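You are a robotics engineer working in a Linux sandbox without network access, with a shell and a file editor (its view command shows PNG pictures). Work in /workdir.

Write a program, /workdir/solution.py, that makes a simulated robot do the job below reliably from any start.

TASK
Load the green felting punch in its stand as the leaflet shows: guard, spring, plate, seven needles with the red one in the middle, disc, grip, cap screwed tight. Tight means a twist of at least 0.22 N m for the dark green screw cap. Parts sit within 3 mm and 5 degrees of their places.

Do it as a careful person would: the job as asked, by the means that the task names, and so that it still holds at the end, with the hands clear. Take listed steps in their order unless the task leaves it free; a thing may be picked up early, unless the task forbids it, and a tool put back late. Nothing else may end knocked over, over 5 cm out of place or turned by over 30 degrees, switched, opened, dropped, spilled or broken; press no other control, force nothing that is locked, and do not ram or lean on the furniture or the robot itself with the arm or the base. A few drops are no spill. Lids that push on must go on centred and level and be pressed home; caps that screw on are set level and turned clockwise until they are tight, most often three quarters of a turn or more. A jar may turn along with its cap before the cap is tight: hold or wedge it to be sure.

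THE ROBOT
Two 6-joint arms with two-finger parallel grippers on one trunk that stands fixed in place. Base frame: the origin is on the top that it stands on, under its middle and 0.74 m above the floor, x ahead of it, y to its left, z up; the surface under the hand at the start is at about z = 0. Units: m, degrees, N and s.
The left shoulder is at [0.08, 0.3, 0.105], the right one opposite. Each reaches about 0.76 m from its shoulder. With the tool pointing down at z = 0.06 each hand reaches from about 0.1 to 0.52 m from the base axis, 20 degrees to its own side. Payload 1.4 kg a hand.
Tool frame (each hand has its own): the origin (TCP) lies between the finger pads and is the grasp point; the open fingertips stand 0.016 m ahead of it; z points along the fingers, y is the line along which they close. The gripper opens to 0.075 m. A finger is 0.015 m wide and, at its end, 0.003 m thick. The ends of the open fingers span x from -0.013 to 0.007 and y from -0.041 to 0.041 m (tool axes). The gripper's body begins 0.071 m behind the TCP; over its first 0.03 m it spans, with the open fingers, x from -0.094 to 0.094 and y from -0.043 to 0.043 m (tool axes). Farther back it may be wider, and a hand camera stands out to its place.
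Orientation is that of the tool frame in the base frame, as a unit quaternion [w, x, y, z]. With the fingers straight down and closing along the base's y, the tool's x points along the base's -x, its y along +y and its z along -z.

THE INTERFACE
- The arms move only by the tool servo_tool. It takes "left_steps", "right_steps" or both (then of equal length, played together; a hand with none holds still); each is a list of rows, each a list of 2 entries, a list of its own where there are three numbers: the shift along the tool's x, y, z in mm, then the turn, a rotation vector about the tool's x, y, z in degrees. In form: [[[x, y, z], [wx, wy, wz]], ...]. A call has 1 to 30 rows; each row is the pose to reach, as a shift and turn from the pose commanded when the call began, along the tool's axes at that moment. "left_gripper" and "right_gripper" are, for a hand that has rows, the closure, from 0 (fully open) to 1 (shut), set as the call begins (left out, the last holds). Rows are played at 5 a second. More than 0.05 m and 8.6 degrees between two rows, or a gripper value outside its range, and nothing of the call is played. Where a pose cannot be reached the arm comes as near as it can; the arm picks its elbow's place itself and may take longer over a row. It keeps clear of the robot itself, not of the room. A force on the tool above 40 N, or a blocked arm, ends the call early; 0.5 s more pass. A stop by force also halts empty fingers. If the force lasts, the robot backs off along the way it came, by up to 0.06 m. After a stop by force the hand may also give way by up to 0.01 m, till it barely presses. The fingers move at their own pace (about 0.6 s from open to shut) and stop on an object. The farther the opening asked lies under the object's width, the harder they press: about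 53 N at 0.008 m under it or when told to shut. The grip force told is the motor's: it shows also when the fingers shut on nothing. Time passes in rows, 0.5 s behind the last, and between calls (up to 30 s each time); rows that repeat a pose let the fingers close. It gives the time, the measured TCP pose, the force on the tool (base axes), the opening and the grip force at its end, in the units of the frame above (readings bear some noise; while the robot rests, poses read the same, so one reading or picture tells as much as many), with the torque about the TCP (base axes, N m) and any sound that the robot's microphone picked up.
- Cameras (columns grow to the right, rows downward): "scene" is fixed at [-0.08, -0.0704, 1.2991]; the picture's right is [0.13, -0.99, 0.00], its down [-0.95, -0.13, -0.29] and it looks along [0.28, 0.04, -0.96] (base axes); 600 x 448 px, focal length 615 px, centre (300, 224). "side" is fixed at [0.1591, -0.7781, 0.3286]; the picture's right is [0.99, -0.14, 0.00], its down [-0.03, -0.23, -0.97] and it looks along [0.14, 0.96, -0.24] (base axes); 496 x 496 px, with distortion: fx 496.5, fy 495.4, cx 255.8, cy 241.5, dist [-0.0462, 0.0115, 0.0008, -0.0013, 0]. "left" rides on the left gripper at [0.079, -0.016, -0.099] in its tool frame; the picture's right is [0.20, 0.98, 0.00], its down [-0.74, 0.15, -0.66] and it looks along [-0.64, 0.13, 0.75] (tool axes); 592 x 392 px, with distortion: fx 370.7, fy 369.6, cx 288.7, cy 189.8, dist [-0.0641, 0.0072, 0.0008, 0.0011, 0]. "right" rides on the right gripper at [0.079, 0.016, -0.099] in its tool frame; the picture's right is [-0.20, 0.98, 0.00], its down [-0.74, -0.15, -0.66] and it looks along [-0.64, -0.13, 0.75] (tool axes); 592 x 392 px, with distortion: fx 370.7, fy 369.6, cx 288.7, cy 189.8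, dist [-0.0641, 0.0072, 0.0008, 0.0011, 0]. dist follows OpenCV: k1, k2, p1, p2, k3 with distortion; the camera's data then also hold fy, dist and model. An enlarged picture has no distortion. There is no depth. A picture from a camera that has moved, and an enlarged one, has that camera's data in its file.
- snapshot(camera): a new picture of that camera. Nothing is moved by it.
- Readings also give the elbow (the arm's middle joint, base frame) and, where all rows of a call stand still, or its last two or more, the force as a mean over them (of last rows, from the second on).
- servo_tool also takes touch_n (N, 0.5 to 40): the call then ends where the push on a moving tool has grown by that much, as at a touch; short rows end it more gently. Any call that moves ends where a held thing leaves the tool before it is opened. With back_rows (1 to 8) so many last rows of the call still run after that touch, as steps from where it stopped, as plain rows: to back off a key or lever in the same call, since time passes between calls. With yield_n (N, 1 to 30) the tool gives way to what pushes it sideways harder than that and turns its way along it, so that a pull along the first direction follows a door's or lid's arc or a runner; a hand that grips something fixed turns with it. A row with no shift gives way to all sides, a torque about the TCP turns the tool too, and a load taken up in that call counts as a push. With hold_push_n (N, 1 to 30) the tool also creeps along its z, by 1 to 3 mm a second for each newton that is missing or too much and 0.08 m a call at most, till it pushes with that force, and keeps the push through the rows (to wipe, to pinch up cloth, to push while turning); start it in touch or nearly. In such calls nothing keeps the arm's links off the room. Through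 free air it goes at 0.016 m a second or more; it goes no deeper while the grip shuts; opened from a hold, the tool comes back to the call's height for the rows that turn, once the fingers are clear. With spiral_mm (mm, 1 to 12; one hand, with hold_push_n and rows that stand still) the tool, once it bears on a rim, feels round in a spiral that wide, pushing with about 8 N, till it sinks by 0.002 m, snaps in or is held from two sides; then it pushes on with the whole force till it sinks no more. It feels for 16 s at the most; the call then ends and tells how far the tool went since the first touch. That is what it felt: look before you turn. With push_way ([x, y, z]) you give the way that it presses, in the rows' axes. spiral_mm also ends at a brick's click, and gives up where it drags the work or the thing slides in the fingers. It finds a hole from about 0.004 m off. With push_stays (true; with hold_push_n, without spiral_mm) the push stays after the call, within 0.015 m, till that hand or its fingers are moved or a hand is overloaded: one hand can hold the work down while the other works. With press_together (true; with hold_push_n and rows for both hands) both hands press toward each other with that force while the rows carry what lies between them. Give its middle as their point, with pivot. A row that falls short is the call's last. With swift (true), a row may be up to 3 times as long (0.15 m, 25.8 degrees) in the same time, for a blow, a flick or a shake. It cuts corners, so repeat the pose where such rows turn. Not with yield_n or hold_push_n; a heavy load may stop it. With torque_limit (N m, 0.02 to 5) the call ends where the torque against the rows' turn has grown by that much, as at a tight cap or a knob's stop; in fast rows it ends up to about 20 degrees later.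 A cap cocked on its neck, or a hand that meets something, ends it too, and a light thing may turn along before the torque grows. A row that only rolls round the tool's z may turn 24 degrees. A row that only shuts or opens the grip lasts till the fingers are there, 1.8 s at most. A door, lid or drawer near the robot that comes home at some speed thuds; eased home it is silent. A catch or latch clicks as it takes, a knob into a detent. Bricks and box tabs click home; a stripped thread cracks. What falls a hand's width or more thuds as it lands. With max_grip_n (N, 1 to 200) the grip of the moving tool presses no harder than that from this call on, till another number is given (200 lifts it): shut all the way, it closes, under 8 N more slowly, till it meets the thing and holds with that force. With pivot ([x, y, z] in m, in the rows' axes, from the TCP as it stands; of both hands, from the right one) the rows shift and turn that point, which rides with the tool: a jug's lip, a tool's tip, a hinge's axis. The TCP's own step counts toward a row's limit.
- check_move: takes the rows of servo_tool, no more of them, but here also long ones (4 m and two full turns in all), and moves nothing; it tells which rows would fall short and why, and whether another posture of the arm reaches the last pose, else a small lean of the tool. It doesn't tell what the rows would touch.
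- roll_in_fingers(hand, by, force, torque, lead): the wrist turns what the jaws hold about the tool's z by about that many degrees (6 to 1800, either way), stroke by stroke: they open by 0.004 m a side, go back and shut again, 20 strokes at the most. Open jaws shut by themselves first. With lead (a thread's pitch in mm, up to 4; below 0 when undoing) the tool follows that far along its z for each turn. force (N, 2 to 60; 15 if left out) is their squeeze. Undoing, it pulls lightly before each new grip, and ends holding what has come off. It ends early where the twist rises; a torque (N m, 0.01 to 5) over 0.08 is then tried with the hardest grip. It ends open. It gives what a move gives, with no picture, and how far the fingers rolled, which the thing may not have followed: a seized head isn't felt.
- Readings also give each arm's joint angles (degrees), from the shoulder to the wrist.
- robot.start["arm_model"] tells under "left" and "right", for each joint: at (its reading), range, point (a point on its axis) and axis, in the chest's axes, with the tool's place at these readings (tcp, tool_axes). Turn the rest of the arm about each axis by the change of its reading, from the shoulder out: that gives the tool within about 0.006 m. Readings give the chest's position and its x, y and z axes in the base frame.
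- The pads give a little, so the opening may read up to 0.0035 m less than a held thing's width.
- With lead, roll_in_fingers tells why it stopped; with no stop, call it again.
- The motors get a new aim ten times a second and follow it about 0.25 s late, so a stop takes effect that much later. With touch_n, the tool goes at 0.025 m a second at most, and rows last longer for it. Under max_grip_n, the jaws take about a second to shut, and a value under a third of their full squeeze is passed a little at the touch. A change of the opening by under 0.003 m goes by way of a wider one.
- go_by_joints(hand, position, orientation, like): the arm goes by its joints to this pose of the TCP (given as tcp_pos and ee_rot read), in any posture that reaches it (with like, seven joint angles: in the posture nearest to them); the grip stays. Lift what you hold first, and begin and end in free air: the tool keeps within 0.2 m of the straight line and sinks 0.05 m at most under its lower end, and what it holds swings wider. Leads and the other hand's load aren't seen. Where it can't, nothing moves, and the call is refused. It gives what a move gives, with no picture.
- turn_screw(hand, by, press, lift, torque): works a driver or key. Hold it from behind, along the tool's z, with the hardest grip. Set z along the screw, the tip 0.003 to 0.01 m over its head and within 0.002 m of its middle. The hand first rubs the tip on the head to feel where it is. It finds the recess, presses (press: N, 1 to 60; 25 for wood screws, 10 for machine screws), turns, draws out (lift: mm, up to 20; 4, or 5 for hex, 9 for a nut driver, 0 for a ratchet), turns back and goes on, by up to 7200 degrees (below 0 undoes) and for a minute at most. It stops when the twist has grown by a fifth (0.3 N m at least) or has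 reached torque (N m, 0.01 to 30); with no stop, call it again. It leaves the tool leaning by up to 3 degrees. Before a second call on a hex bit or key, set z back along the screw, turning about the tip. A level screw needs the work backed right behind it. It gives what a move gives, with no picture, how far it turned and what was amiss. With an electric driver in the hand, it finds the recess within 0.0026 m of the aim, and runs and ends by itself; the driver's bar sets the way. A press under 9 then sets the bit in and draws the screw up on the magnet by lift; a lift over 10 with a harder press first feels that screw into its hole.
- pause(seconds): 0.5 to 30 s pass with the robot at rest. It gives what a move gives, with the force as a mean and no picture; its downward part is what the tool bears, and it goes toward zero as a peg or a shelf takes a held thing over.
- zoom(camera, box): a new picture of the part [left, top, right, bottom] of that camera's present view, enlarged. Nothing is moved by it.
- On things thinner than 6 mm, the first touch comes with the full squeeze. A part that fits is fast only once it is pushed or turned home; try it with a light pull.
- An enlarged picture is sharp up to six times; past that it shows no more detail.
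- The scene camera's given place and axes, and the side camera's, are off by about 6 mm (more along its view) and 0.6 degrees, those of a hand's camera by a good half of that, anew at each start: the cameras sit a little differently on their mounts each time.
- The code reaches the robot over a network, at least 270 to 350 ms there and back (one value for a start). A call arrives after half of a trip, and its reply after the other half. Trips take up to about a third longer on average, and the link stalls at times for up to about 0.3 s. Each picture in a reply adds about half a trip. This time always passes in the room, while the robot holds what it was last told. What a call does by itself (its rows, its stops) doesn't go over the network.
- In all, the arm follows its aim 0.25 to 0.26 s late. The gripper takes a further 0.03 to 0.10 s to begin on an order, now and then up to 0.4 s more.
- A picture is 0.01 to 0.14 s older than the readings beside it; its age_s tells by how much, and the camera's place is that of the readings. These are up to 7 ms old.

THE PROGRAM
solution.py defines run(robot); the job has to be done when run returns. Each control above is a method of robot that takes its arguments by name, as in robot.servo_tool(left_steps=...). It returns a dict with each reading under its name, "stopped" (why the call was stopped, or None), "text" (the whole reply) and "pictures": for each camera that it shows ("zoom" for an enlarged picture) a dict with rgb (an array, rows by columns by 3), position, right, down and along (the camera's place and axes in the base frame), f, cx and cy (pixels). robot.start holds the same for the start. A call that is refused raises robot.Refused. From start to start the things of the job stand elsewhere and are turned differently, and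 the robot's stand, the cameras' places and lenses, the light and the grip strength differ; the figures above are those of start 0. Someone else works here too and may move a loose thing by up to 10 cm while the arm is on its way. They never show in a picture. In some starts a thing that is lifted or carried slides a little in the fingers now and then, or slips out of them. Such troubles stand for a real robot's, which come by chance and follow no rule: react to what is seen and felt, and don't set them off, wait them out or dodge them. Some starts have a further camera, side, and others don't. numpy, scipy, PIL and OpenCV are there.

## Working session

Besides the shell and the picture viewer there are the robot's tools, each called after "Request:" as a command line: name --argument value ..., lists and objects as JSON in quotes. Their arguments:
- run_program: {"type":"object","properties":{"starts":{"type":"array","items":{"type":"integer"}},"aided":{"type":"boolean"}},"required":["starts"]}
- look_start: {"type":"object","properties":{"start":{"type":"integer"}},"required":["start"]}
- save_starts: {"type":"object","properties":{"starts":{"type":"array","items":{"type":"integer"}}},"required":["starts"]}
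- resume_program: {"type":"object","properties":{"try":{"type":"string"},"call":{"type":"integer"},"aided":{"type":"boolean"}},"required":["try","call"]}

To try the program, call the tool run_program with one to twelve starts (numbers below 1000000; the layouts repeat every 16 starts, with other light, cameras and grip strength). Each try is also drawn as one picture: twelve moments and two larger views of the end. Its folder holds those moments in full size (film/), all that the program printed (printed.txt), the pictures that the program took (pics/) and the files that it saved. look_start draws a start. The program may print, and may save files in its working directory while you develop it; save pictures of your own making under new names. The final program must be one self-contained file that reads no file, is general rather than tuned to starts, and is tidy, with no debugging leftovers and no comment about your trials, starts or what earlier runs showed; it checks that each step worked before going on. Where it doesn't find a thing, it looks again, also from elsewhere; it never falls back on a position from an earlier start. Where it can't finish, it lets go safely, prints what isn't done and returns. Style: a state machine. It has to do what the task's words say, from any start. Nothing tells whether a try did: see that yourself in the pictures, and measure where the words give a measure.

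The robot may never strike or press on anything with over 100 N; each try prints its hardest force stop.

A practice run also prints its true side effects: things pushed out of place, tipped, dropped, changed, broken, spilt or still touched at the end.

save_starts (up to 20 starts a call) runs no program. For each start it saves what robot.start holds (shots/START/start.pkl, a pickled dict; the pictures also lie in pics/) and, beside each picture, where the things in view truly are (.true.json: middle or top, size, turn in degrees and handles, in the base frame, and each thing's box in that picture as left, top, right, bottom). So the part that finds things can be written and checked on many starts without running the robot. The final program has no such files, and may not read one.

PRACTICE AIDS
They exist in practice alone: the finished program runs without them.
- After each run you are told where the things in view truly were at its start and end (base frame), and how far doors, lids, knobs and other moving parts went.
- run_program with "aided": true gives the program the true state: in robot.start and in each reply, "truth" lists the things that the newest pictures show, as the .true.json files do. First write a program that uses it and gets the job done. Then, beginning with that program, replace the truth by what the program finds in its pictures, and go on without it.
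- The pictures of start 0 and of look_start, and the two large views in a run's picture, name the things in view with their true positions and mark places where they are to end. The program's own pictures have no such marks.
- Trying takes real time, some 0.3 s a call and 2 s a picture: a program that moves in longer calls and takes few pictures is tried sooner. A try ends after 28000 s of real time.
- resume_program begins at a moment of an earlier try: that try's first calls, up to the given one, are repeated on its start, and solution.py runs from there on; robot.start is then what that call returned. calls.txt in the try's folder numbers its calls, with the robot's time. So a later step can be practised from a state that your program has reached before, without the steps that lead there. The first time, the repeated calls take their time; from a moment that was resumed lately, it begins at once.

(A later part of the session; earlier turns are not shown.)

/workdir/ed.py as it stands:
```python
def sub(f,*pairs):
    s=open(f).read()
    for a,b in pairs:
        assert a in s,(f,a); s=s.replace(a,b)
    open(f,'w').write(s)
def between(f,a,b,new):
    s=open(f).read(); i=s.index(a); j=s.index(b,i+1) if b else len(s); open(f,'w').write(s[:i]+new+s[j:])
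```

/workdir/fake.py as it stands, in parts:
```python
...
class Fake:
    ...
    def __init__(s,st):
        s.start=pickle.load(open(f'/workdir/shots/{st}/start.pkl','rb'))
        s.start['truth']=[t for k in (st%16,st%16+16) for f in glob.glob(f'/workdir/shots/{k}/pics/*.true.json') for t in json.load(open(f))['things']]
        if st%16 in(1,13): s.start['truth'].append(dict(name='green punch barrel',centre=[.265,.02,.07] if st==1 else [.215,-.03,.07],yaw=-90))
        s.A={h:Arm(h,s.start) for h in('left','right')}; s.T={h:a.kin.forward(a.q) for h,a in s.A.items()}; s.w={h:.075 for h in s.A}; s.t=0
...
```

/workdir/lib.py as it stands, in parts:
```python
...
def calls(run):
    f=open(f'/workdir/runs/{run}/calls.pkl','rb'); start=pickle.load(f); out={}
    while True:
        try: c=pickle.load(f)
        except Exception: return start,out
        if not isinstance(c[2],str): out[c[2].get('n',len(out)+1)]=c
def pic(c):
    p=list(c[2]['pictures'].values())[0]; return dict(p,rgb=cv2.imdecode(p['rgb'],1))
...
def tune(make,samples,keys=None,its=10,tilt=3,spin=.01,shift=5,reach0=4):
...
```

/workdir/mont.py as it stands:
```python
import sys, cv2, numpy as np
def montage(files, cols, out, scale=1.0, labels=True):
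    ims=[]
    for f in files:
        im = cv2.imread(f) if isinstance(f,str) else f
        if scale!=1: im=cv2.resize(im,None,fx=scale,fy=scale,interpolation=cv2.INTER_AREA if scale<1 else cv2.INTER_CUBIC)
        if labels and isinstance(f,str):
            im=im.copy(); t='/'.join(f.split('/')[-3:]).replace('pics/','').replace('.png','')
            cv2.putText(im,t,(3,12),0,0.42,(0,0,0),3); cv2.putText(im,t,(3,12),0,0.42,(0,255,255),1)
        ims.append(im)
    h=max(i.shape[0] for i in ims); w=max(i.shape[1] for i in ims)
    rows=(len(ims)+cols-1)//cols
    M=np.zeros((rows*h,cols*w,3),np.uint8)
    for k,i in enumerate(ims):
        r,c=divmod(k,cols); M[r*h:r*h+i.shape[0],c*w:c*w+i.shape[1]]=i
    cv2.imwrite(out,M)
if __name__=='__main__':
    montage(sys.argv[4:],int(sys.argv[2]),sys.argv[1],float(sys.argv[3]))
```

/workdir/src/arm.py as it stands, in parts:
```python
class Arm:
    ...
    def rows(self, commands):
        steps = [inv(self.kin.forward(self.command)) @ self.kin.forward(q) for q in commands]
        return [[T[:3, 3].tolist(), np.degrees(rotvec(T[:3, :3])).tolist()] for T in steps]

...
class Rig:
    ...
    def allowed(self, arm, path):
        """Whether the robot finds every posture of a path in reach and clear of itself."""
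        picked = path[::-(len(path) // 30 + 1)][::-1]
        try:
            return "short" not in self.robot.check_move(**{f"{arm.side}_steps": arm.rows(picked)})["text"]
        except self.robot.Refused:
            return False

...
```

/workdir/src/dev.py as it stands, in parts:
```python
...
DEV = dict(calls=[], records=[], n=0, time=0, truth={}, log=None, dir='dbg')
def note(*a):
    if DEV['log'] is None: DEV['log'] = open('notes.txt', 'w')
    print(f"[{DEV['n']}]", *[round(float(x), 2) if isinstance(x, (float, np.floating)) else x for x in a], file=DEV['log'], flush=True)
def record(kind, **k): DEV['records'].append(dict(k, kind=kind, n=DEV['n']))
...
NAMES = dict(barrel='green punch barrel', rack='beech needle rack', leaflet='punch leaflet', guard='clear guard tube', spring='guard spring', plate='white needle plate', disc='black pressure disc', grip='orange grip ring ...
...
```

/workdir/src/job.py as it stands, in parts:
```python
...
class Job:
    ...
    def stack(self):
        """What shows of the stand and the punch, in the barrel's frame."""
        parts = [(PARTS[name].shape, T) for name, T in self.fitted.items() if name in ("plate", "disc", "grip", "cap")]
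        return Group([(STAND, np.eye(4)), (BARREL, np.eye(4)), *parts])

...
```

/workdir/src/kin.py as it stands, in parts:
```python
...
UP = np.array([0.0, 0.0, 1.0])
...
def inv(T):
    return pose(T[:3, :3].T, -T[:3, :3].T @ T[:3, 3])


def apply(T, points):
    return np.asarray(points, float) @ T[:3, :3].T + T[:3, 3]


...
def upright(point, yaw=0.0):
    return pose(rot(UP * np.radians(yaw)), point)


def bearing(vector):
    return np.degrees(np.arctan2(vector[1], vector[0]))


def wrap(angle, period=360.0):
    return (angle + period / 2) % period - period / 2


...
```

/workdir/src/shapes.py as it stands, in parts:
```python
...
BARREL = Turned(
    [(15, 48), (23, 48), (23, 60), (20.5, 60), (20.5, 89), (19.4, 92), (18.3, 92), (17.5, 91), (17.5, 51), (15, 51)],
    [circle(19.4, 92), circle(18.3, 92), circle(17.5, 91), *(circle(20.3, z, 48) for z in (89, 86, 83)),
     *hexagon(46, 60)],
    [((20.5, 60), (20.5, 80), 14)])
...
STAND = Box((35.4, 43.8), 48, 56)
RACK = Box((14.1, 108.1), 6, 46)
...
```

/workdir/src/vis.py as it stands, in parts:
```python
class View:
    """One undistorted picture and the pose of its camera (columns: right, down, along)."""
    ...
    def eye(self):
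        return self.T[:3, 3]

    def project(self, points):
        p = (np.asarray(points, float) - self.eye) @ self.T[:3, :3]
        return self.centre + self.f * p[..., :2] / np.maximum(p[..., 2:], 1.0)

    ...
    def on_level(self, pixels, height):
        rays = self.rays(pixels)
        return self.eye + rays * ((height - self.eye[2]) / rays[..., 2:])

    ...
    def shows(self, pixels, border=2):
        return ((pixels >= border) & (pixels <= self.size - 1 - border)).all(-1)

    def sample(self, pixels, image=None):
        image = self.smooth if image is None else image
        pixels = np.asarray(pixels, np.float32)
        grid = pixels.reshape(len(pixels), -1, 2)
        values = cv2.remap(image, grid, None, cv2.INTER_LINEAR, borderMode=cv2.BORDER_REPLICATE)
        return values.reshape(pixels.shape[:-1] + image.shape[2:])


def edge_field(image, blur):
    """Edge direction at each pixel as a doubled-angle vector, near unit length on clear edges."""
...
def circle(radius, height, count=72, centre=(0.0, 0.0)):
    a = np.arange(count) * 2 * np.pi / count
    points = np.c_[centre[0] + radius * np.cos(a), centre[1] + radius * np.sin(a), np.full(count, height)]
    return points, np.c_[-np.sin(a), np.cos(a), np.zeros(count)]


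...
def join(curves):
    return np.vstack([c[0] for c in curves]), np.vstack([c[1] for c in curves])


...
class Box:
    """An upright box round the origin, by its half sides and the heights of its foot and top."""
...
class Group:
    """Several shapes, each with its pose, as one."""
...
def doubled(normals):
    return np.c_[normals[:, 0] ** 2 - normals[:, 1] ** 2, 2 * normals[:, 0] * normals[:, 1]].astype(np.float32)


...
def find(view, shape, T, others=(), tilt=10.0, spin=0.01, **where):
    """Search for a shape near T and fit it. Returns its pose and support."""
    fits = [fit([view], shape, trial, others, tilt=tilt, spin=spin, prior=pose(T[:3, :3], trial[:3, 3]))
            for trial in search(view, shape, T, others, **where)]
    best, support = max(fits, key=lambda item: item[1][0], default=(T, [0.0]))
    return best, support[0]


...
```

```bash
cd /workdir && cat > s1.py <<'E'
from lib import *
S={}
for run in sorted(os.listdir('runs')):
    if int(run[:3])<8: continue
    try: st,C=calls(run)
    except Exception as e: continue
    ns=[n for n,c in C.items() if c[0]=='zoom' and c[1]['camera']=='scene']
    if len(ns)<6: continue
    ns=ns[:6]; T={}
    for t in st.get('truth',[]): T[t['name']]=t
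    for n in ns: T.update({t['name']:t for t in C[n][2].get('truth',[])})
    S[run]=dict(tiles=[pic(C[n]) for n in ns],truth=T,scene=st['pictures']['scene'])
    p=st['pictures']['scene']; print(run,np.round(p['position'],2),np.round(p['along'],2),np.round(p['right'],2),p['f'],p['rgb'].shape,S[run]['tiles'][0]['rgb'].shape,round(S[run]['tiles'][0]['f']),[n for n in T if n not in NAMES.values() and 'needle' not in n])
pickle.dump(S,open('SC.pkl','wb'))
E
python3 s1.py
```

```text
010_start0 [-0.08 -0.07  1.3 ] [ 0.28  0.04 -0.96] [ 0.13 -0.99  0.  ] 615.4 (448, 600, 3) (448, 600, 3) 1734 ['folded teal t-shirt', 'mended teal t-shirt']
010_start7 [0.02 0.16 0.95] [ 0.32 -0.19 -0.93] [-0.51 -0.86  0.  ] 615.4 (448, 600, 3) (448, 600, 3) 1313 ['folded teal t-shirt', 'mended teal t-shirt']
011_start7 [0.02 0.16 0.95] [ 0.32 -0.19 -0.93] [-0.51 -0.86  0.  ] 615.4 (448, 600, 3) (448, 600, 3) 1313 ['folded teal t-shirt', 'mended teal t-shirt']
011_start8 [-0.07  0.    0.98] [ 0.3   0.   -0.95] [ 0. -1.  0.] 523.1 (448, 600, 3) (448, 600, 3) 1324 ['folded teal t-shirt', 'mended teal t-shirt']
012_start0 [-0.08 -0.07  1.3 ] [ 0.28  0.04 -0.96] [ 0.13 -0.99  0.  ] 615.4 (448, 600, 3) (448, 600, 3) 1734 ['folded teal t-shirt', 'mended teal t-shirt']
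012_start3 [-0.   -0.02  1.02] [ 0.21  0.02 -0.98] [ 0.11 -0.99  0.  ] 615.4 (448, 600, 3) (448, 600, 3) 1358 ['folded teal t-shirt', 'mended teal t-shirt']
013_start11 [ 0.   -0.1   1.03] [ 0.21  0.1  -0.97] [ 0.41 -0.91  0.  ] 465.1 (448, 600, 3) (448, 600, 3) 1355 ['folded teal t-shirt', 'mended teal t-shirt']
013_start12 [0.28 0.03 1.03] [-0.11  0.02 -0.99] [0.15 0.99 0.  ] 490.7 (448, 600, 3) (448, 600, 3) 1409 ['folded teal t-shirt', 'mended teal t-shirt']
013_start13 [-0.05 -0.18  0.99] [ 0.29  0.29 -0.91] [ 0.7  -0.71  0.  ] 615.4 (448, 600, 3) (448, 600, 3) 1253 ['mended teal t-shirt', 'folded teal t-shirt']
013_start14 [-0.06 -0.04  1.03] [ 0.22  0.02 -0.97] [ 0.1 -1.   0. ] 534.1 (448, 600, 3) (448, 600, 3) 1391 ['folded teal t-shirt', 'mended teal t-shirt']
013_start15 [ 0.   -0.17  0.97] [ 0.29  0.21 -0.93] [ 0.58 -0.82  0.  ] 615.4 (448, 600, 3) (448, 600, 3) 1236 ['folded teal t-shirt', 'mended teal t-shirt']
013_start19 [ 0.02 -0.02  1.02] [ 0.18  0.02 -0.98] [ 0.12 -0.99  0.  ] 608.7 (448, 600, 3) (448, 600, 3) 1370 ['folded teal t-shirt', 'mended teal t-shirt']
```

```bash
cd /workdir && cat > s2.py <<'E'
from lib import *
for run in ['008_start1','008_start2','009_start4']:
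    st,C=calls(run)
    print(run,[(n,c[1]['box']) for n,c in C.items() if c[0]=='zoom' and c[1]['camera']=='scene'], len(C))
E
python3 s2.py; python3 mont.py v/sc16.png 4 0.75 $(for i in $(seq 16 31); do ls shots/$i/pics/*scene.png | head -1; done)
```

```text
Traceback (most recent call last):
  File "/workdir/s2.py", line 3, in <module>
    st,C=calls(run)
         ~~~~~^^^^^
  File "/workdir/lib.py", line 6, in calls
    f=open(f'/workdir/runs/{run}/calls.pkl','rb'); start=pickle.load(f); out={}
FileNotFoundError: [Errno 2] No such file or directory: '/workdir/runs/008_start1/calls.pkl'
```

View /workdir/v/sc16.png

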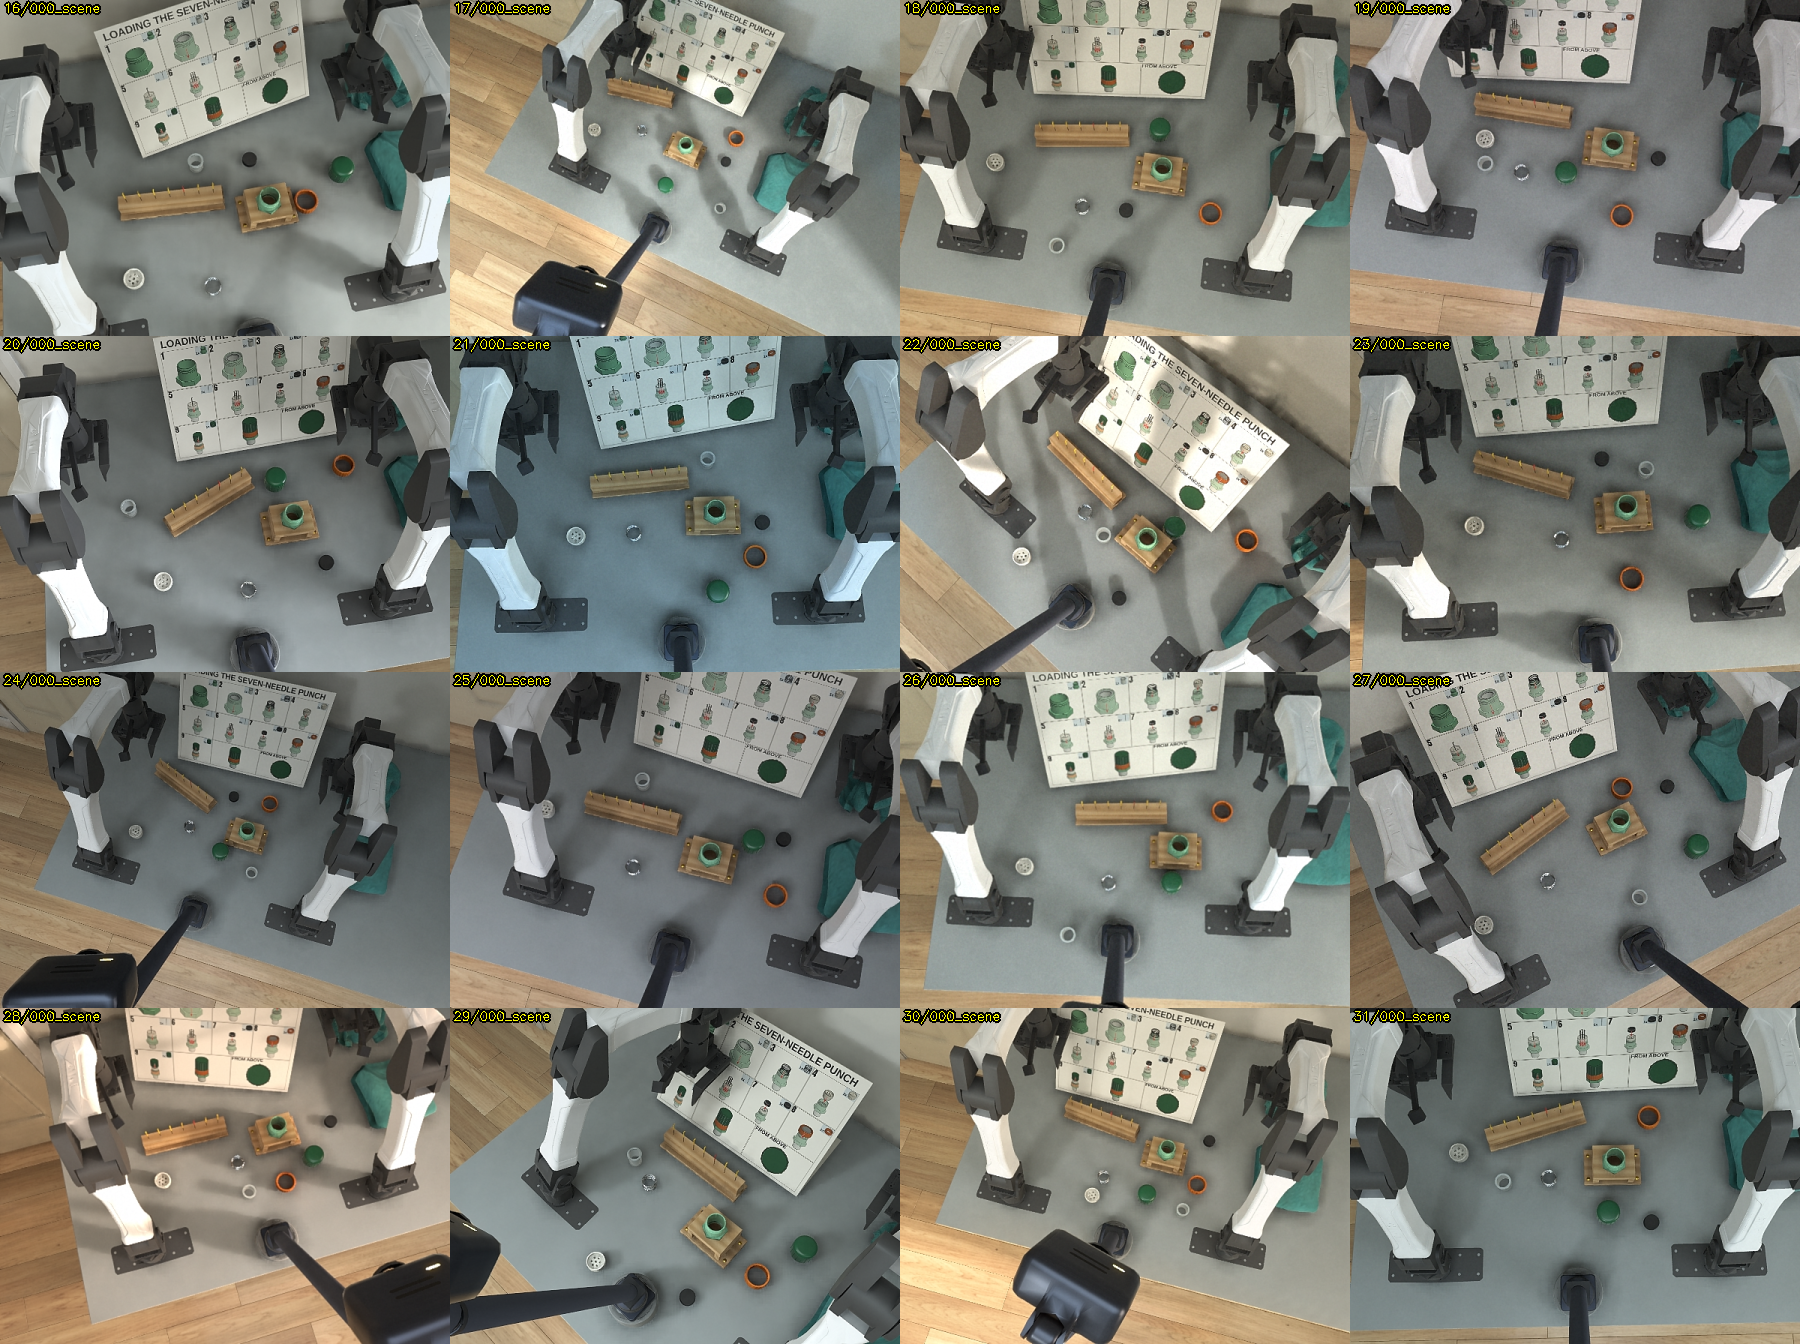

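```bash
cd /workdir && ls runs/008_start1 runs/008_start1/pics | head -40; cat $(ls runs/008_start1/pics/*zoom*.json | sed -n 4p) | tr -d '\n ' | cut -c1-600; echo; ls runs/009_start4; df -h /workdir | tail -1; nproc
```

```text
runs/008_start1:
calls.txt
film
film.png
log.pkl
pics
printed.txt
solution.py

runs/008_start1/pics:
000_left.json
000_left.png
000_right.json
000_right.png
000_scene.json
000_scene.png
000_side.json
000_side.png

calls.txt
film
film.png
log.pkl
pics
printed.txt
solution.py
/dev/vda        252G  2.9G   79G   4% /
2ls: cannot access 'runs/008_start1/pics/*zoom*.json': No such file or directory
```

```bash
cd /workdir && cat > s2.py <<'E'
from lib import *
S=pickle.load(open('SC.pkl','rb')); rows=[]
H=dict(guard=35,spring=23,plate=25,disc=14,grip=20,cap=40,barrel=92)
for run,d in S.items():
    if run in('010_start0','010_start7'): continue
    V=[View(t) for t in d['tiles']]; row=[]
    for n,h in H.items():
        t=d['truth'].get(NAMES[n]); 
        c=np.r_[np.array(t['centre'][:2])*1000,h] if t else np.array([215,-30,h])
        v=min(V,key=lambda v:np.abs((v.project(c)-v.size/2)/v.size).max())
        g=np.stack(np.meshgrid(np.arange(45,-45,-.6),np.arange(45,-45,-.6),[0],indexing='ij'),-1)[:,:,0]+c
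        row.append(v.sample(v.project(g),v.rgb)[:,:,::-1])
    rows.append(np.vstack(row))
cv2.imwrite('v/crops.png',np.hstack(rows))
d=S['013_start12']; montage([t['rgb'][:,:,::-1] for t in d['tiles']],3,'v/tiles.png',.75)
E
python3 s2.py
```

```text
(no output)
```

View /workdir/v/crops.png

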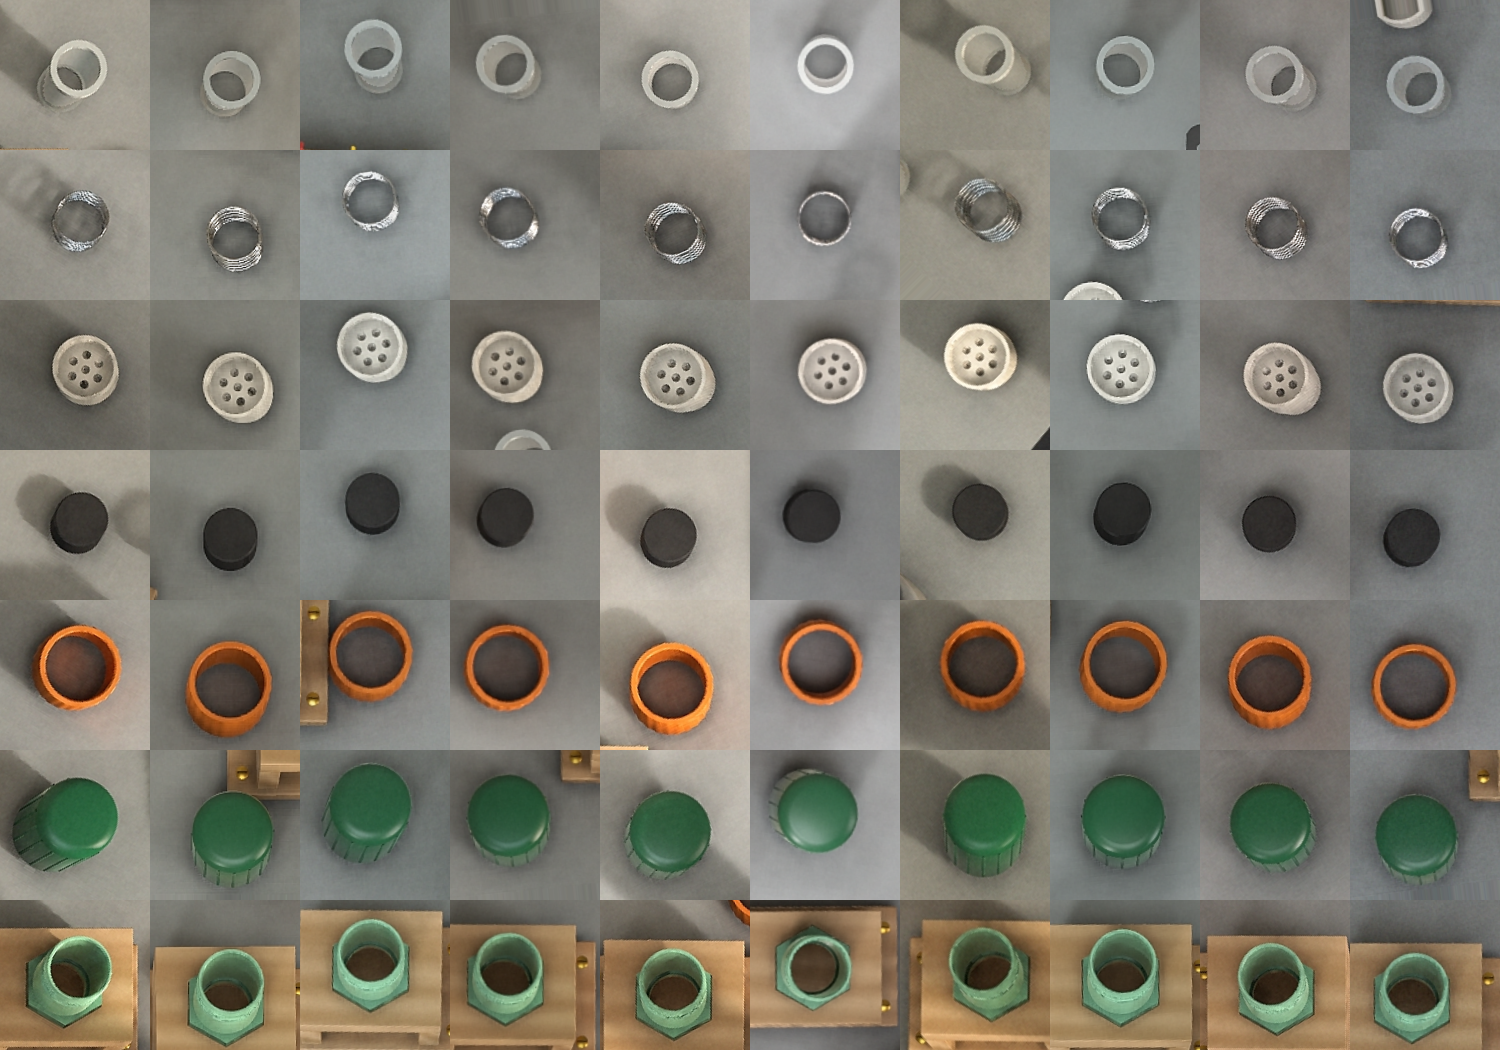

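View /workdir/v/tiles.png

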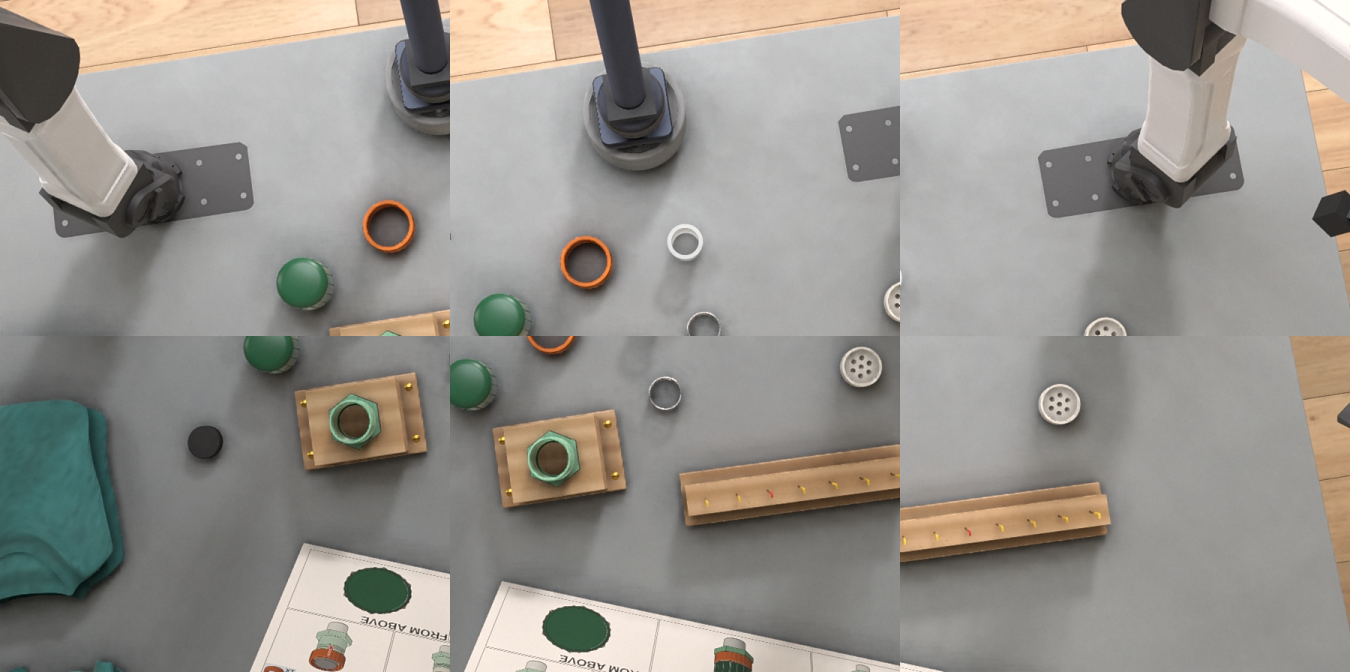

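```bash
cd /workdir && cat > src/scene.py <<'E'


TABLE = np.mgrid[-80:531:10, -420:441:10, 0:1].reshape(3, -1).T


class Plan:
    """What a view shows of a level over the table, as if from straight above: rows along x, a pixel a mm."""

    def __init__(self, view, height, cast):
        level = TABLE + UP * height
        seen = level[view.shows(view.project(level))]
        self.corner, far = seen.min(0), seen.max(0)
        grid = np.moveaxis(np.mgrid[:far[0] - self.corner[0] + 1, :far[1] - self.corner[1] + 1, :1][..., 0], 0, -1)
        self.rgb = view.sample(view.project(grid + self.corner))
        self.tone = tones(self.rgb) - cast

    def peaks(self, scores, count):
        """The highest local maxima of a map, as (score, point)."""
        cells = np.argwhere(scores == cv2.dilate(scores, np.ones((21, 21))))
        cells = cells[np.argsort(-scores[tuple(cells.T)])[:count]]
        return [(scores[x, y], self.corner + [x, y, 0]) for x, y in cells]

    def ring(self, centre, inner, outer):
        """The tones between two radii round a point."""
        points = join([circle(radius, 0, 60) for radius in np.linspace(inner, outer, 4)])[0] + centre - self.corner
        cells = np.clip(np.round(points[:, :2]).astype(int), 0, np.array(self.tone.shape[:2]) - 1)
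        return self.tone[tuple(cells.T)]

    def match(self, image, pattern, reach, yaws):
        """The upright pose at which pattern(x, y) lies best on a map, and how well."""
        grid, found = np.mgrid[-reach:reach + 1, -reach:reach + 1], []
        for yaw in yaws:
            kernel = pattern(*np.tensordot(upright([0, 0, 0], -yaw)[:2, :2], grid, 1)).astype(np.float32)
            scores = cv2.filter2D(image, -1, kernel / kernel[kernel > 0].sum(), borderType=cv2.BORDER_CONSTANT)
            found += [(score, upright(point * [1, 1, 0], yaw)) for score, point in self.peaks(scores, 1)]
        return max(found, key=lambda item: item[0])[::-1]


def tones(rgb):
    """Lightness, redness and blueness, on a logarithmic scale."""
    return np.log(rgb + 12) @ np.array([[1, 3, 0], [1, -3, -3], [1, 0, 3]], np.float32) / 3


def colour_cast(views):
    """The tint that a camera gives to the grey table."""
    pixels = [view.project(TABLE) for view in views]
    table = np.vstack([tones(view.sample(at))[view.shows(at)] for view, at in zip(views, pixels)])
    return np.median(table, 0) * np.float32([0, 1, 1])


@dataclass(frozen=True)
class Top:
    """How a round part looks from above."""

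    height: float
    radii: tuple    # of the edges of its top
    rim: tuple      # the radii between which it is judged
    looks: tuple    # lightness against the table, redness, blueness and speckle of the rim, lightness of the middle
    leeway: tuple

    def candidates(self, view, cast):
        """The places that the part may have in a view, as (score, point); the part itself scores over 0."""
        plan = Plan(view, self.height, cast)
        points, tangents = join([circle(radius, 0) for radius in self.radii])
        kernel = np.zeros((61, 61, 2), np.float32)
        np.add.at(kernel, tuple(np.round(points[:, :2] + 30).astype(int).T), doubled(tangents[:, :2] * [-1, 1]))
        field = edge_field(plan.rgb, 0.7)
        roundness = sum(cv2.filter2D(field[..., k], -1, kernel[..., k]) for k in range(2)) / len(points)
        for score, centre in plan.peaks(roundness, 12):
            rim, table = plan.ring(centre, *self.rim), np.median(plan.ring(centre, 28, 40)[:, 0])
            speckle = np.abs(rim[3:, 0] - rim[:-3, 0]).mean()
            looks = np.r_[np.median(rim, 0) - [table, 0, 0], speckle, np.median(plan.ring(centre, 3, 9)[:, 0]) - table]
            record("top", score=score, centre=centre, looks=looks)  #dev
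            yield score - 0.1 * np.linalg.norm((looks - self.looks) / self.leeway), centre * [1, 1, 0]


TOPS = {
    "barrel": Top(92, (19.8, 17.5), (18.2, 19.2), (0, 0, 0, 0, 0), (1, 1, 1, 1, 1)),
    "guard": Top(35, (17, 13.2), (14.3, 15.9), (0, 0, 0, 0, 0), (1, 1, 1, 1, 1)),
    "spring": Top(22, (16.5, 14.9), (14.5, 16.9), (0, 0, 0, 0, 0), (1, 1, 1, 1, 1)),
    "plate": Top(25, (19.6, 17), (13, 18.5), (0, 0, 0, 0, 0), (1, 1, 1, 1, 1)),
    "disc": Top(10, (16.4,), (9, 13), (0, 0, 0, 0, 0), (1, 1, 1, 1, 1)),
    "grip": Top(20, (24.8, 21.3), (22.4, 23.8), (0, 0, 0, 0, 0), (1, 1, 1, 1, 1)),
    "cap": Top(38, (24.5,), (14, 22), (0, 0, 0, 0, 0), (1, 1, 1, 1, 1))}
E
cat > s3.py <<'E'
from lib import *
S=pickle.load(open('SC.pkl','rb')); F={n:[] for n in TOPS}; t0=time.time()
for run,d in S.items():
    if run in('010_start0','010_start7'): continue
    V=[View(t) for t in d['tiles']]; cast=colour_cast(V)
    for n,top in TOPS.items():
        t=d['truth'].get(NAMES[n]); c=np.array(t['centre'][:2])*1000 if t else np.array([215,-30])
        DEV['records']=[]
        for v in V: list(top.candidates(v,cast))
        R=[r for r in DEV['records'] if np.linalg.norm(r['centre'][:2]-c)<25]
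        r=max(R,key=lambda r:r['score']); F[n].append(np.r_[r['score'],r['looks'],r['centre'][:2]-c])
for n,f in F.items():
    f=np.array(f); f[:,6:]-=np.array(F['barrel'])[:,6:]; print(n,'\n mean',f.mean(0),'\n min ',f.min(0),'\n max ',f.max(0))
print(time.time()-t0)
E
python3 s3.py
```

```text
barrel 
 mean [ 0.86  0.18 -0.22 -0.18  0.1  -0.78  0.    0.  ] 
 min  [ 0.83  0.06 -0.25 -0.19  0.08 -0.94  0.    0.  ] 
 max  [ 0.89  0.33 -0.19 -0.17  0.12 -0.61  0.    0.  ]
guard 
 mean [ 0.87  0.25 -0.01  0.    0.02 -0.13  0.7  -0.6 ] 
 min  [ 0.79  0.21 -0.02 -0.    0.01 -0.27 -2.   -3.  ] 
 max  [ 0.96  0.32 -0.01  0.01  0.02  0.1   3.    2.  ]
spring 
 mean [ 0.62 -0.21  0.01  0.01  0.13 -0.27 -0.2   0.1 ] 
 min  [  0.56  -0.32  -0.    -0.01   0.11  -0.32  -6.   -10.  ] 
 max  [ 0.74 -0.15  0.02  0.02  0.14 -0.21  4.    4.  ]
plate 
 mean [ 0.86  0.32  0.04 -0.04  0.05  0.44 -0.4  -1.  ] 
 min  [ 0.8   0.25  0.01 -0.05  0.04  0.39 -4.   -6.  ] 
 max  [ 0.91  0.45  0.04 -0.02  0.06  0.56  3.    3.  ]
disc 
 mean [ 0.82 -0.87  0.03  0.    0.02 -0.85  0.9   0.9 ] 
 min  [ 0.75 -0.94  0.   -0.01  0.02 -0.93 -2.   -1.  ] 
 max  [ 0.88 -0.8   0.04  0.03  0.03 -0.78  4.    4.  ]
grip 
 mean [ 0.93 -0.06  0.54 -0.64  0.05 -0.44 -0.5   0.1 ] 
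 min  [ 0.89 -0.14  0.48 -0.76  0.03 -0.68 -2.   -1.  ] 
 max  [ 0.97 -0.02  0.57 -0.54  0.09 -0.31  2.    1.  ]
cap 
 mean [ 0.84 -0.51 -0.57 -0.3   0.07 -0.48 -0.4   0.  ] 
 min  [ 0.72 -0.7  -0.7  -0.33  0.05 -0.71 -2.   -2.  ] 
 max  [ 0.89 -0.43 -0.47 -0.27  0.08 -0.39  3.    1.  ]
15.715930461883545
```

```bash
cd /workdir && python3 - <<'E'
from ed import *
between('src/scene.py','TOPS = {',None,'''TOPS = {
    "barrel": Top(92, (19.8, 17.5), (18.2, 19.2), (0.15, -0.22, -0.18, 0.1, -0.7), (0.25, 0.05, 0.05, 0.06, 0.4)),
    "guard": Top(35, (17, 13.2), (14.3, 15.9), (0.25, -0.01, 0, 0.02, -0.1), (0.08, 0.04, 0.04, 0.025, 0.18)),
    "spring": Top(16, (16.5, 14.9), (14.5, 16.9), (-0.2, 0.01, 0.01, 0.13, -0.25), (0.12, 0.04, 0.04, 0.04, 0.12)),
    "plate": Top(25, (19.6, 17), (13, 18.5), (0.32, 0.04, -0.04, 0.05, 0.44), (0.12, 0.04, 0.04, 0.03, 0.12)),
    "disc": Top(10, (16.4,), (9, 13), (-0.87, 0.03, 0, 0.02, -0.85), (0.17, 0.05, 0.05, 0.025, 0.17)),
    "grip": Top(20, (24.8, 21.3), (22.4, 23.8), (-0.06, 0.54, -0.64, 0.05, -0.4), (0.25, 0.12, 0.18, 0.08, 0.3)),
    "cap": Top(38, (24.5,), (14, 22), (-0.5, -0.57, -0.3, 0.07, -0.48), (0.25, 0.15, 0.07, 0.06, 0.3))}


def find_round(name, views, allowed):
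    """The likeliest allowed place of a round part in the views of one camera, or None."""
    cast = colour_cast(views)
    found = [item for view in views for item in TOPS[name].candidates(view, cast) if allowed(item[1])]
    score, point = max(found, key=lambda item: item[0], default=(0, None))
    note("found", name, score, point, "next", max([s for s, p in found if np.linalg.norm(p - point) > 25], default=0))  #dev
    return upright(point) if score > 0.22 else None


def oblong(x, y, half):
    return (np.abs(x) < half[0]) & (np.abs(y) < half[1])


def find_rack(view):
    """The rough pose of the rack: a long strip of wood with bare table round it."""
    plan = Plan(view, 25, colour_cast([view]))
    wood = np.clip((plan.tone[..., 1] - plan.tone[..., 2]) / 0.2 - 1, 0, 1)
    T, score = plan.match(wood, lambda x, y: 1.5 * oblong(x, y, (25, 110)) - 0.5 * oblong(x, y, (45, 135)),
                          145, range(-90, 90, 3))
    note("found rack", score)  #dev
    return T if score > 0.55 else None


def find_leaflet(view):
    """The pose of the leaflet's lower edge, with x pointing toward its back."""
    plan = Plan(view, 0, colour_cast([view]))
    white = plan.tone[..., 0] - np.abs(plan.tone[..., 1] - plan.tone[..., 2])
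    step = np.clip(white - np.roll(white, 7, axis=0), 0, 0.25) / 0.25
    step[:250] = 0
    T, score = plan.match(step, lambda x, y: 1.0 * oblong(x - 3, y, (2, 210)), 215, np.arange(-45, 45, 0.75))
    note("found leaflet", score)  #dev
    return T if score > 0.35 else None
''')
sub('src/scene.py',("""; the part itself scores over 0.""","."))
E
cat > s4.py <<'E'
from lib import *
S=pickle.load(open('SC.pkl','rb')); t0=time.time(); import io
for run,d in S.items():
    if run in('010_start0','010_start7'): continue
    V=[View(t) for t in d['tiles']]; DEV['log']=io.StringIO()
    for n in TOPS: find_round(n,V,lambda p:True)
    print(run,' '.join(f"{l.split()[2]} {l.split()[3]}/{l.split()[-1]}" for l in DEV['log'].getvalue().strip().split('\n')))
print(time.time()-t0); t0=time.time(); out=[]
for st in range(32):
    s=pickle.load(open(f'shots/{st}/start.pkl','rb')); v=View(s['pictures']['scene']); DEV['log']=io.StringIO()
    tr={t['name']:t for k in (st%16,st%16+16) for f in glob.glob(f'/workdir/shots/{k}/pics/*.true.json') for t in json.load(open(f))['things']}; o=[]
    for n,f in (('rack',find_rack),('leaflet',find_leaflet)):
        T=f(v); t=tr.get(NAMES[n])
        if T is None or t is None: o+=[99 if T is None else 0]*3; continue
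        K=upright(np.array(t['centre'])*[1000,1000,0],wrap(t['yaw']+90,180))@upright([-97*(n=='leaflet'),0,0]); D=inv(K)@T; o+=[*D[:2,3],wrap(bearing(D[:2,0]),180)]
    out.append(f"{st} {np.round(o).astype(int).tolist()} {' '.join(l.split()[-1] for l in DEV['log'].getvalue().strip().split(chr(10)))}".replace(', ',' '))
print(' | '.join(out),time.time()-t0, [k for k in s['pictures']['scene']])
E
python3 s4.py
```

```text
011_start7 barrel 0.75/0.15 guard 0.83/0.28 spring 0.45/0.41 plate 0.75/0.16 disc 0.78/0.25 grip 0.84/0.09 cap 0.57/0.26
011_start8 barrel 0.81/0.21 guard 0.76/0.25 spring 0.54/0.42 plate 0.78/0.1 disc 0.8/0.44 grip 0.9/0.2 cap 0.78/0.43
012_start0 barrel 0.82/0.25 guard 0.77/0.36 spring 0.57/0.32 plate 0.86/0.25 disc 0.85/0.33 grip 0.89/0.19 cap 0.77/0.49
012_start3 barrel 0.8/0.22 guard 0.78/0.36 spring 0.6/0.36 plate 0.76/0.13 disc 0.74/0.38 grip 0.94/0.2 cap 0.86/0.47
013_start11 barrel 0.8/0.21 guard 0.73/0.41 spring 0.54/0.53 plate 0.77/0.11 disc 0.74/0.28 grip 0.79/0.18 cap 0.81/0.47
013_start12 barrel 0.82/0.3 guard 0.86/0.45 spring 0.68/0.44 plate 0.87/0.02 disc 0.84/0.46 grip 0.91/0.26 cap 0.78/0.43
013_start13 barrel 0.8/0.17 guard 0.73/0.21 spring 0.49/0.37 plate 0.7/0.3 disc 0.71/0.36 grip 0.88/0.06 cap 0.72/0.41
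013_start14 barrel 0.85/0.27 guard 0.82/0.34 spring 0.61/0.48 plate 0.84/0.15 disc 0.72/0.32 grip 0.9/0.22 cap 0.86/0.47
013_start15 barrel 0.76/0.22 guard 0.68/0.3 spring 0.52/0.29 plate 0.75/0.26 disc 0.82/0.34 grip 0.83/0.15 cap 0.85/0.44
013_start19 barrel 0.75/0.2 guard 0.8/0.31 spring 0.62/0.35 plate 0.84/0.18 disc 0.77/0.31 grip 0.92/0.12 cap 0.83/0.45
16.85992693901062
0 [12 1 -2 18 4 -2] 0.94 0.88 | 1 [-5 11 1 0 0 0] 0.89 0.94 | 2 [-3 -1 0 7 2 -1] 0.88 1.0 | 3 [3 10 -1 13 15 0] 0.91 0.93 | 4 [-6 1 -1 1 4 0] 0.93 0.97 | 5 [0 -2 -1 0 0 0] 0.92 1.0 | 6 [-1 -3 1 4 -15 0] 0.96 0.96 | 7 [0 -3 -1 7 -4 0] 0.91 1.0 | 8 [-9 -9 0 -2 -4 1] 0.91 1.0 | 9 [7 7 -3 13 7 -1] 0.9 1.0 | 10 [4 11 0 12 8 0] 0.9 1.0 | 11 [-7 0 -1 -1 1 -1] 0.89 1.0 | 12 [1 0 1 1 4 1] 0.95 0.99 | 13 [7 -11 -4 15 -7 -1] 0.85 1.0 | 14 [3 3 -2 12 11 0] 0.89 1.0 | 15 [-5 1 -2 2 3 0] 0.87 0.98 | 16 [-17 3 -2 -11 6 -1] 0.93 1.0 | 17 [3 -3 -2 0 0 0] 0.88 0.95 | 18 [3 -2 0 11 -2 0] 0.92 1.0 | 19 [-11 4 -1 -3 7 0] 0.94 0.95 | 20 [1 -5 -1 13 -3 0] 0.92 0.97 | 21 [-13 0 -1 0 0 0] 0.94 1.0 | 22 [-7 1 1 -1 10 0] 0.94 1.0 | 23 [-2 -9 -1 3 -7 0] 0.94 1.0 | 24 [3 6 0 16 9 0] 0.93 1.0 | 25 [6 -13 0 14 -9 0] 0.93 1.0 | 26 [-6 8 0 3 12 0] 0.92 1.0 | 27 [8 4 -1 15 9 -1] 0.94 1.0 | 28 [9 2 -2 16 -10 1] 0.89 0.93 | 29 [-4 -8 2 7 0 0] 0.85 1.0 | 30 [-7 14 -2 4 21 0] 0.88 1.0 | 31 [-5 4 1 3 5 1] 0.93 1.0 111.23711633682251 ['position', 'right', 'down', 'along', 'f', 'cx', 'cy', 'age_s', 'rgb']
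```

```bash
cd /workdir && cat > s5.py <<'E'
from lib import *
S=pickle.load(open('SC.pkl','rb')); cols=[]
for run,d in S.items():
    if run in('010_start0','010_start7'): continue
    V=[View(t) for t in d['tiles']]; cast=colour_cast(V); col=[]
    for n in ('guard','spring','disc','cap'):
        t=d['truth'].get(NAMES[n]); c=np.array(t['centre'][:2])*1000
        s,p,v=max([(s,p,v) for v in V for s,p in TOPS[n].candidates(v,cast) if np.linalg.norm(p[:2]-c)>35],key=lambda x:x[0])
        g=np.stack(np.meshgrid(np.arange(50,-50,-1),np.arange(50,-50,-1),[TOPS[n].height],indexing='ij'),-1)[:,:,0]+p
        im=np.ascontiguousarray(v.sample(v.project(g),v.rgb)[:,:,::-1]); cv2.putText(im,f'{s:.2f}',(2,12),0,.4,(0,0,255)); col.append(im)
    cols.append(np.vstack(col))
cv2.imwrite('v/crops.png',np.hstack(cols))
E
python3 s5.py
```

```text
(no output)
```

View /workdir/v/crops.png

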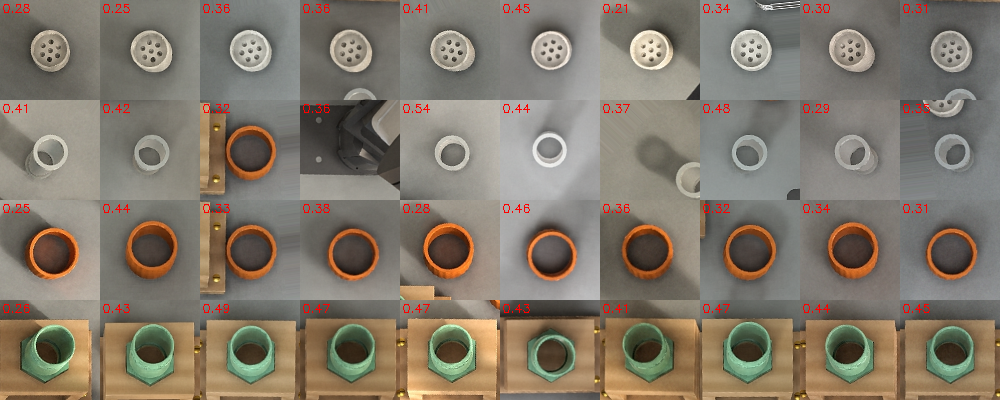

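```bash
cd /workdir && cat > s6.py <<'E'
from lib import *
S=pickle.load(open('SC.pkl','rb')); SS=[];RS=[]
def standing(view,T,h): return upright(view.on_level(view.project(apply(T,UP*h)),h)*[1,1,0],bearing(T[:2,0]))
G=Group([(STAND,np.eye(4)),(BARREL,np.eye(4))]); t0=time.time()
for run,d in S.items():
    if run in('010_start0','010_start7'): continue
    V=[View(t) for t in d['tiles']]; DEV['log']=open('/dev/null','w'); T0=find_round('barrel',V,lambda p:True)
    v=min(V,key=lambda v:np.abs((v.project(apply(T0,UP*50))-v.size/2)/v.size).max())
    T,s=find(v,G,T0,tilt=.01,spin=90,span=6,depths=(0,),spins=range(-90,90,5)); B=standing(v,T,60); SS.append([v,T,[(G,T)]])
    R0=find_rack(View(d['scene'])); v=min(V,key=lambda v:np.abs((v.project(apply(R0,UP*50))-v.size/2)/v.size).max())
    T2,s2=find(v,RACK,R0,tilt=.01,spin=10,span=8,depths=(0,),spins=range(-4,5,2)); R=standing(v,T2,46); t=d['truth'][NAMES['rack']]; RS.append([v,T2,[(RACK,T2)]])
    b=d['truth'].get(NAMES['barrel']); c=np.array(b['centre'][:2])*1000 if b else np.array([215,-30]); off=B[:2,3]-c
    print(run,'barrel',off,round(T[2,3],1),round(wrap(bearing(B[:2,0]),180),2),round(s,2),'rack',R[:2,3]-np.array(t['centre'][:2])*1000-off,round(T2[2,3],1),round(wrap(bearing(R[:2,0])-t['yaw']-90,180),1),round(s2,2))
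print(time.time()-t0)
tune(lambda a=40.,b=60.,h=12.:Box((a,b),0,h),SS,shift=.001,tilt=.001,reach0=3)
tune(lambda a=25.,b=110.,h=8.:Box((a,b),0,h),RS,shift=.001,tilt=.001,reach0=3)
E
python3 s6.py; grep "placed" runs/012_start0/notes.txt | cut -c1-170; python3 mont.py v/a.png 1 0.8 $(ls runs/012_start0/dbg/*placed_guard* runs/012_start0/dbg/*placed_spring* runs/012_start0/dbg/*placed_needle_5*)
```

```text
011_start7 barrel [ 4.55 -2.78] -7.5 0.03 0.76 rack [-1.55 -3.19] 4.5 -0.1 0.78
011_start8 barrel [-3.53 -3.57] -3.7 0.37 0.79 rack [-2.2   0.03] -2.5 0.0 0.71
012_start0 barrel [14.55  2.67] -0.2 -0.57 0.78 rack [ 2.24 -0.74] -2.6 -0.9 0.73
012_start3 barrel [ 6.14 10.16] 3.8 -0.21 0.72 rack [0.86 4.42] 34.1 0.1 0.81
013_start11 barrel [-3.25  1.84] -2.4 -0.4 0.75 rack [ 0.35 -1.4 ] -4.1 -0.5 0.8
013_start12 barrel [3.91 3.49] -12.7 -1.52 0.67 rack [-3.23 -2.76] 22.0 0.2 0.93
013_start13 barrel [ 9.28 -4.06] 3.1 -1.0 0.73 rack [ 1.86 -2.17] -1.0 -0.9 0.71
013_start14 barrel [7.96 1.55] 14.5 0.15 0.78 rack [0.36 3.55] 13.6 -0.2 0.84
013_start15 barrel [0.37 2.83] -8.6 -0.14 0.76 rack [-0.52 -4.53] 10.1 -0.4 0.71
013_start19 barrel [-5.92  6.24] -2.1 -0.07 0.74 rack [-0.54  0.62] 9.0 0.3 0.78
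15.739313125610352
{'a': 39.56, 'b': 61.77, 'h': 7.9} 10 [0.45 0.77 0.89]
{'a': 24.36, 'b': 111.89, 'h': 7.17} 10 [0.71 0.83 0.9 ]
[98] placed guard [ 0.  0. 20.] 0.0 [0. 0.] TRUE [ 0. -1.] t0 z[0.02, 0.055]
[136] placed spring [ 1.74 -0.82 54.54] 2.01 [0.49 0.44] TRUE [0. 0.] t0 z[0.055, 0.079]
[173] placed plate [ 0.02  0.35 79.98] 0.26 [0.87 0.78] TRUE [0. 1.] t0 z[0.08, 0.105]
[243] placed red needle [ 0.  0. 23.] 0.0 [0.37 0.33] TRUE [ 1. -1.] t2 z[0.023, 0.102]
[313] placed needle 1 [-0.  0. 23.] 0.0 [0.51 0.42] TRUE [ 1. -1.] t2 z[0.023, 0.102]
[361] placed needle 2 [ 0.  0. 23.] 0.0 [0.46 0.42] TRUE [ 1. -1.] t2 z[0.023, 0.102]
[474] placed needle 3 [-0.02  0.04 23.  ] 0.0 [0.43 0.44] TRUE [ 1. -1.] t2 z[0.023, 0.102]
[543] placed needle 4 [-0.03 -0.   23.  ] 0.0 [0.49 0.42] TRUE [ 1. -1.] t2 z[0.023, 0.102]
[688] placed needle 5 [-0.02 -0.04 23.  ] 0.0 [0.46 0.44] TRUE [-0. -0.] t1 z[0.023, 0.102]
[841] placed needle 6 [-0.15  0.26 23.  ] 0.0 [0.5  0.32] TRUE [ 1. -2.] t1 z[0.023, 0.102]
[884] placed disc [  0.14  -0.29 101.82] 0.23 [0.76 0.72] TRUE [ 1. -1.] t0 z[0.102, 0.116]
[922] placed grip [-0.23  0.35 60.21] 0.43 [0.83 0.83] TRUE [ 1. -1.] t0 z[0.06, 0.08]
[998] placed cap [-0.54  0.21 88.95] 2.27 [0.59 0.57] TRUE [0. 0.] t0 z[0.089, 0.133]
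```

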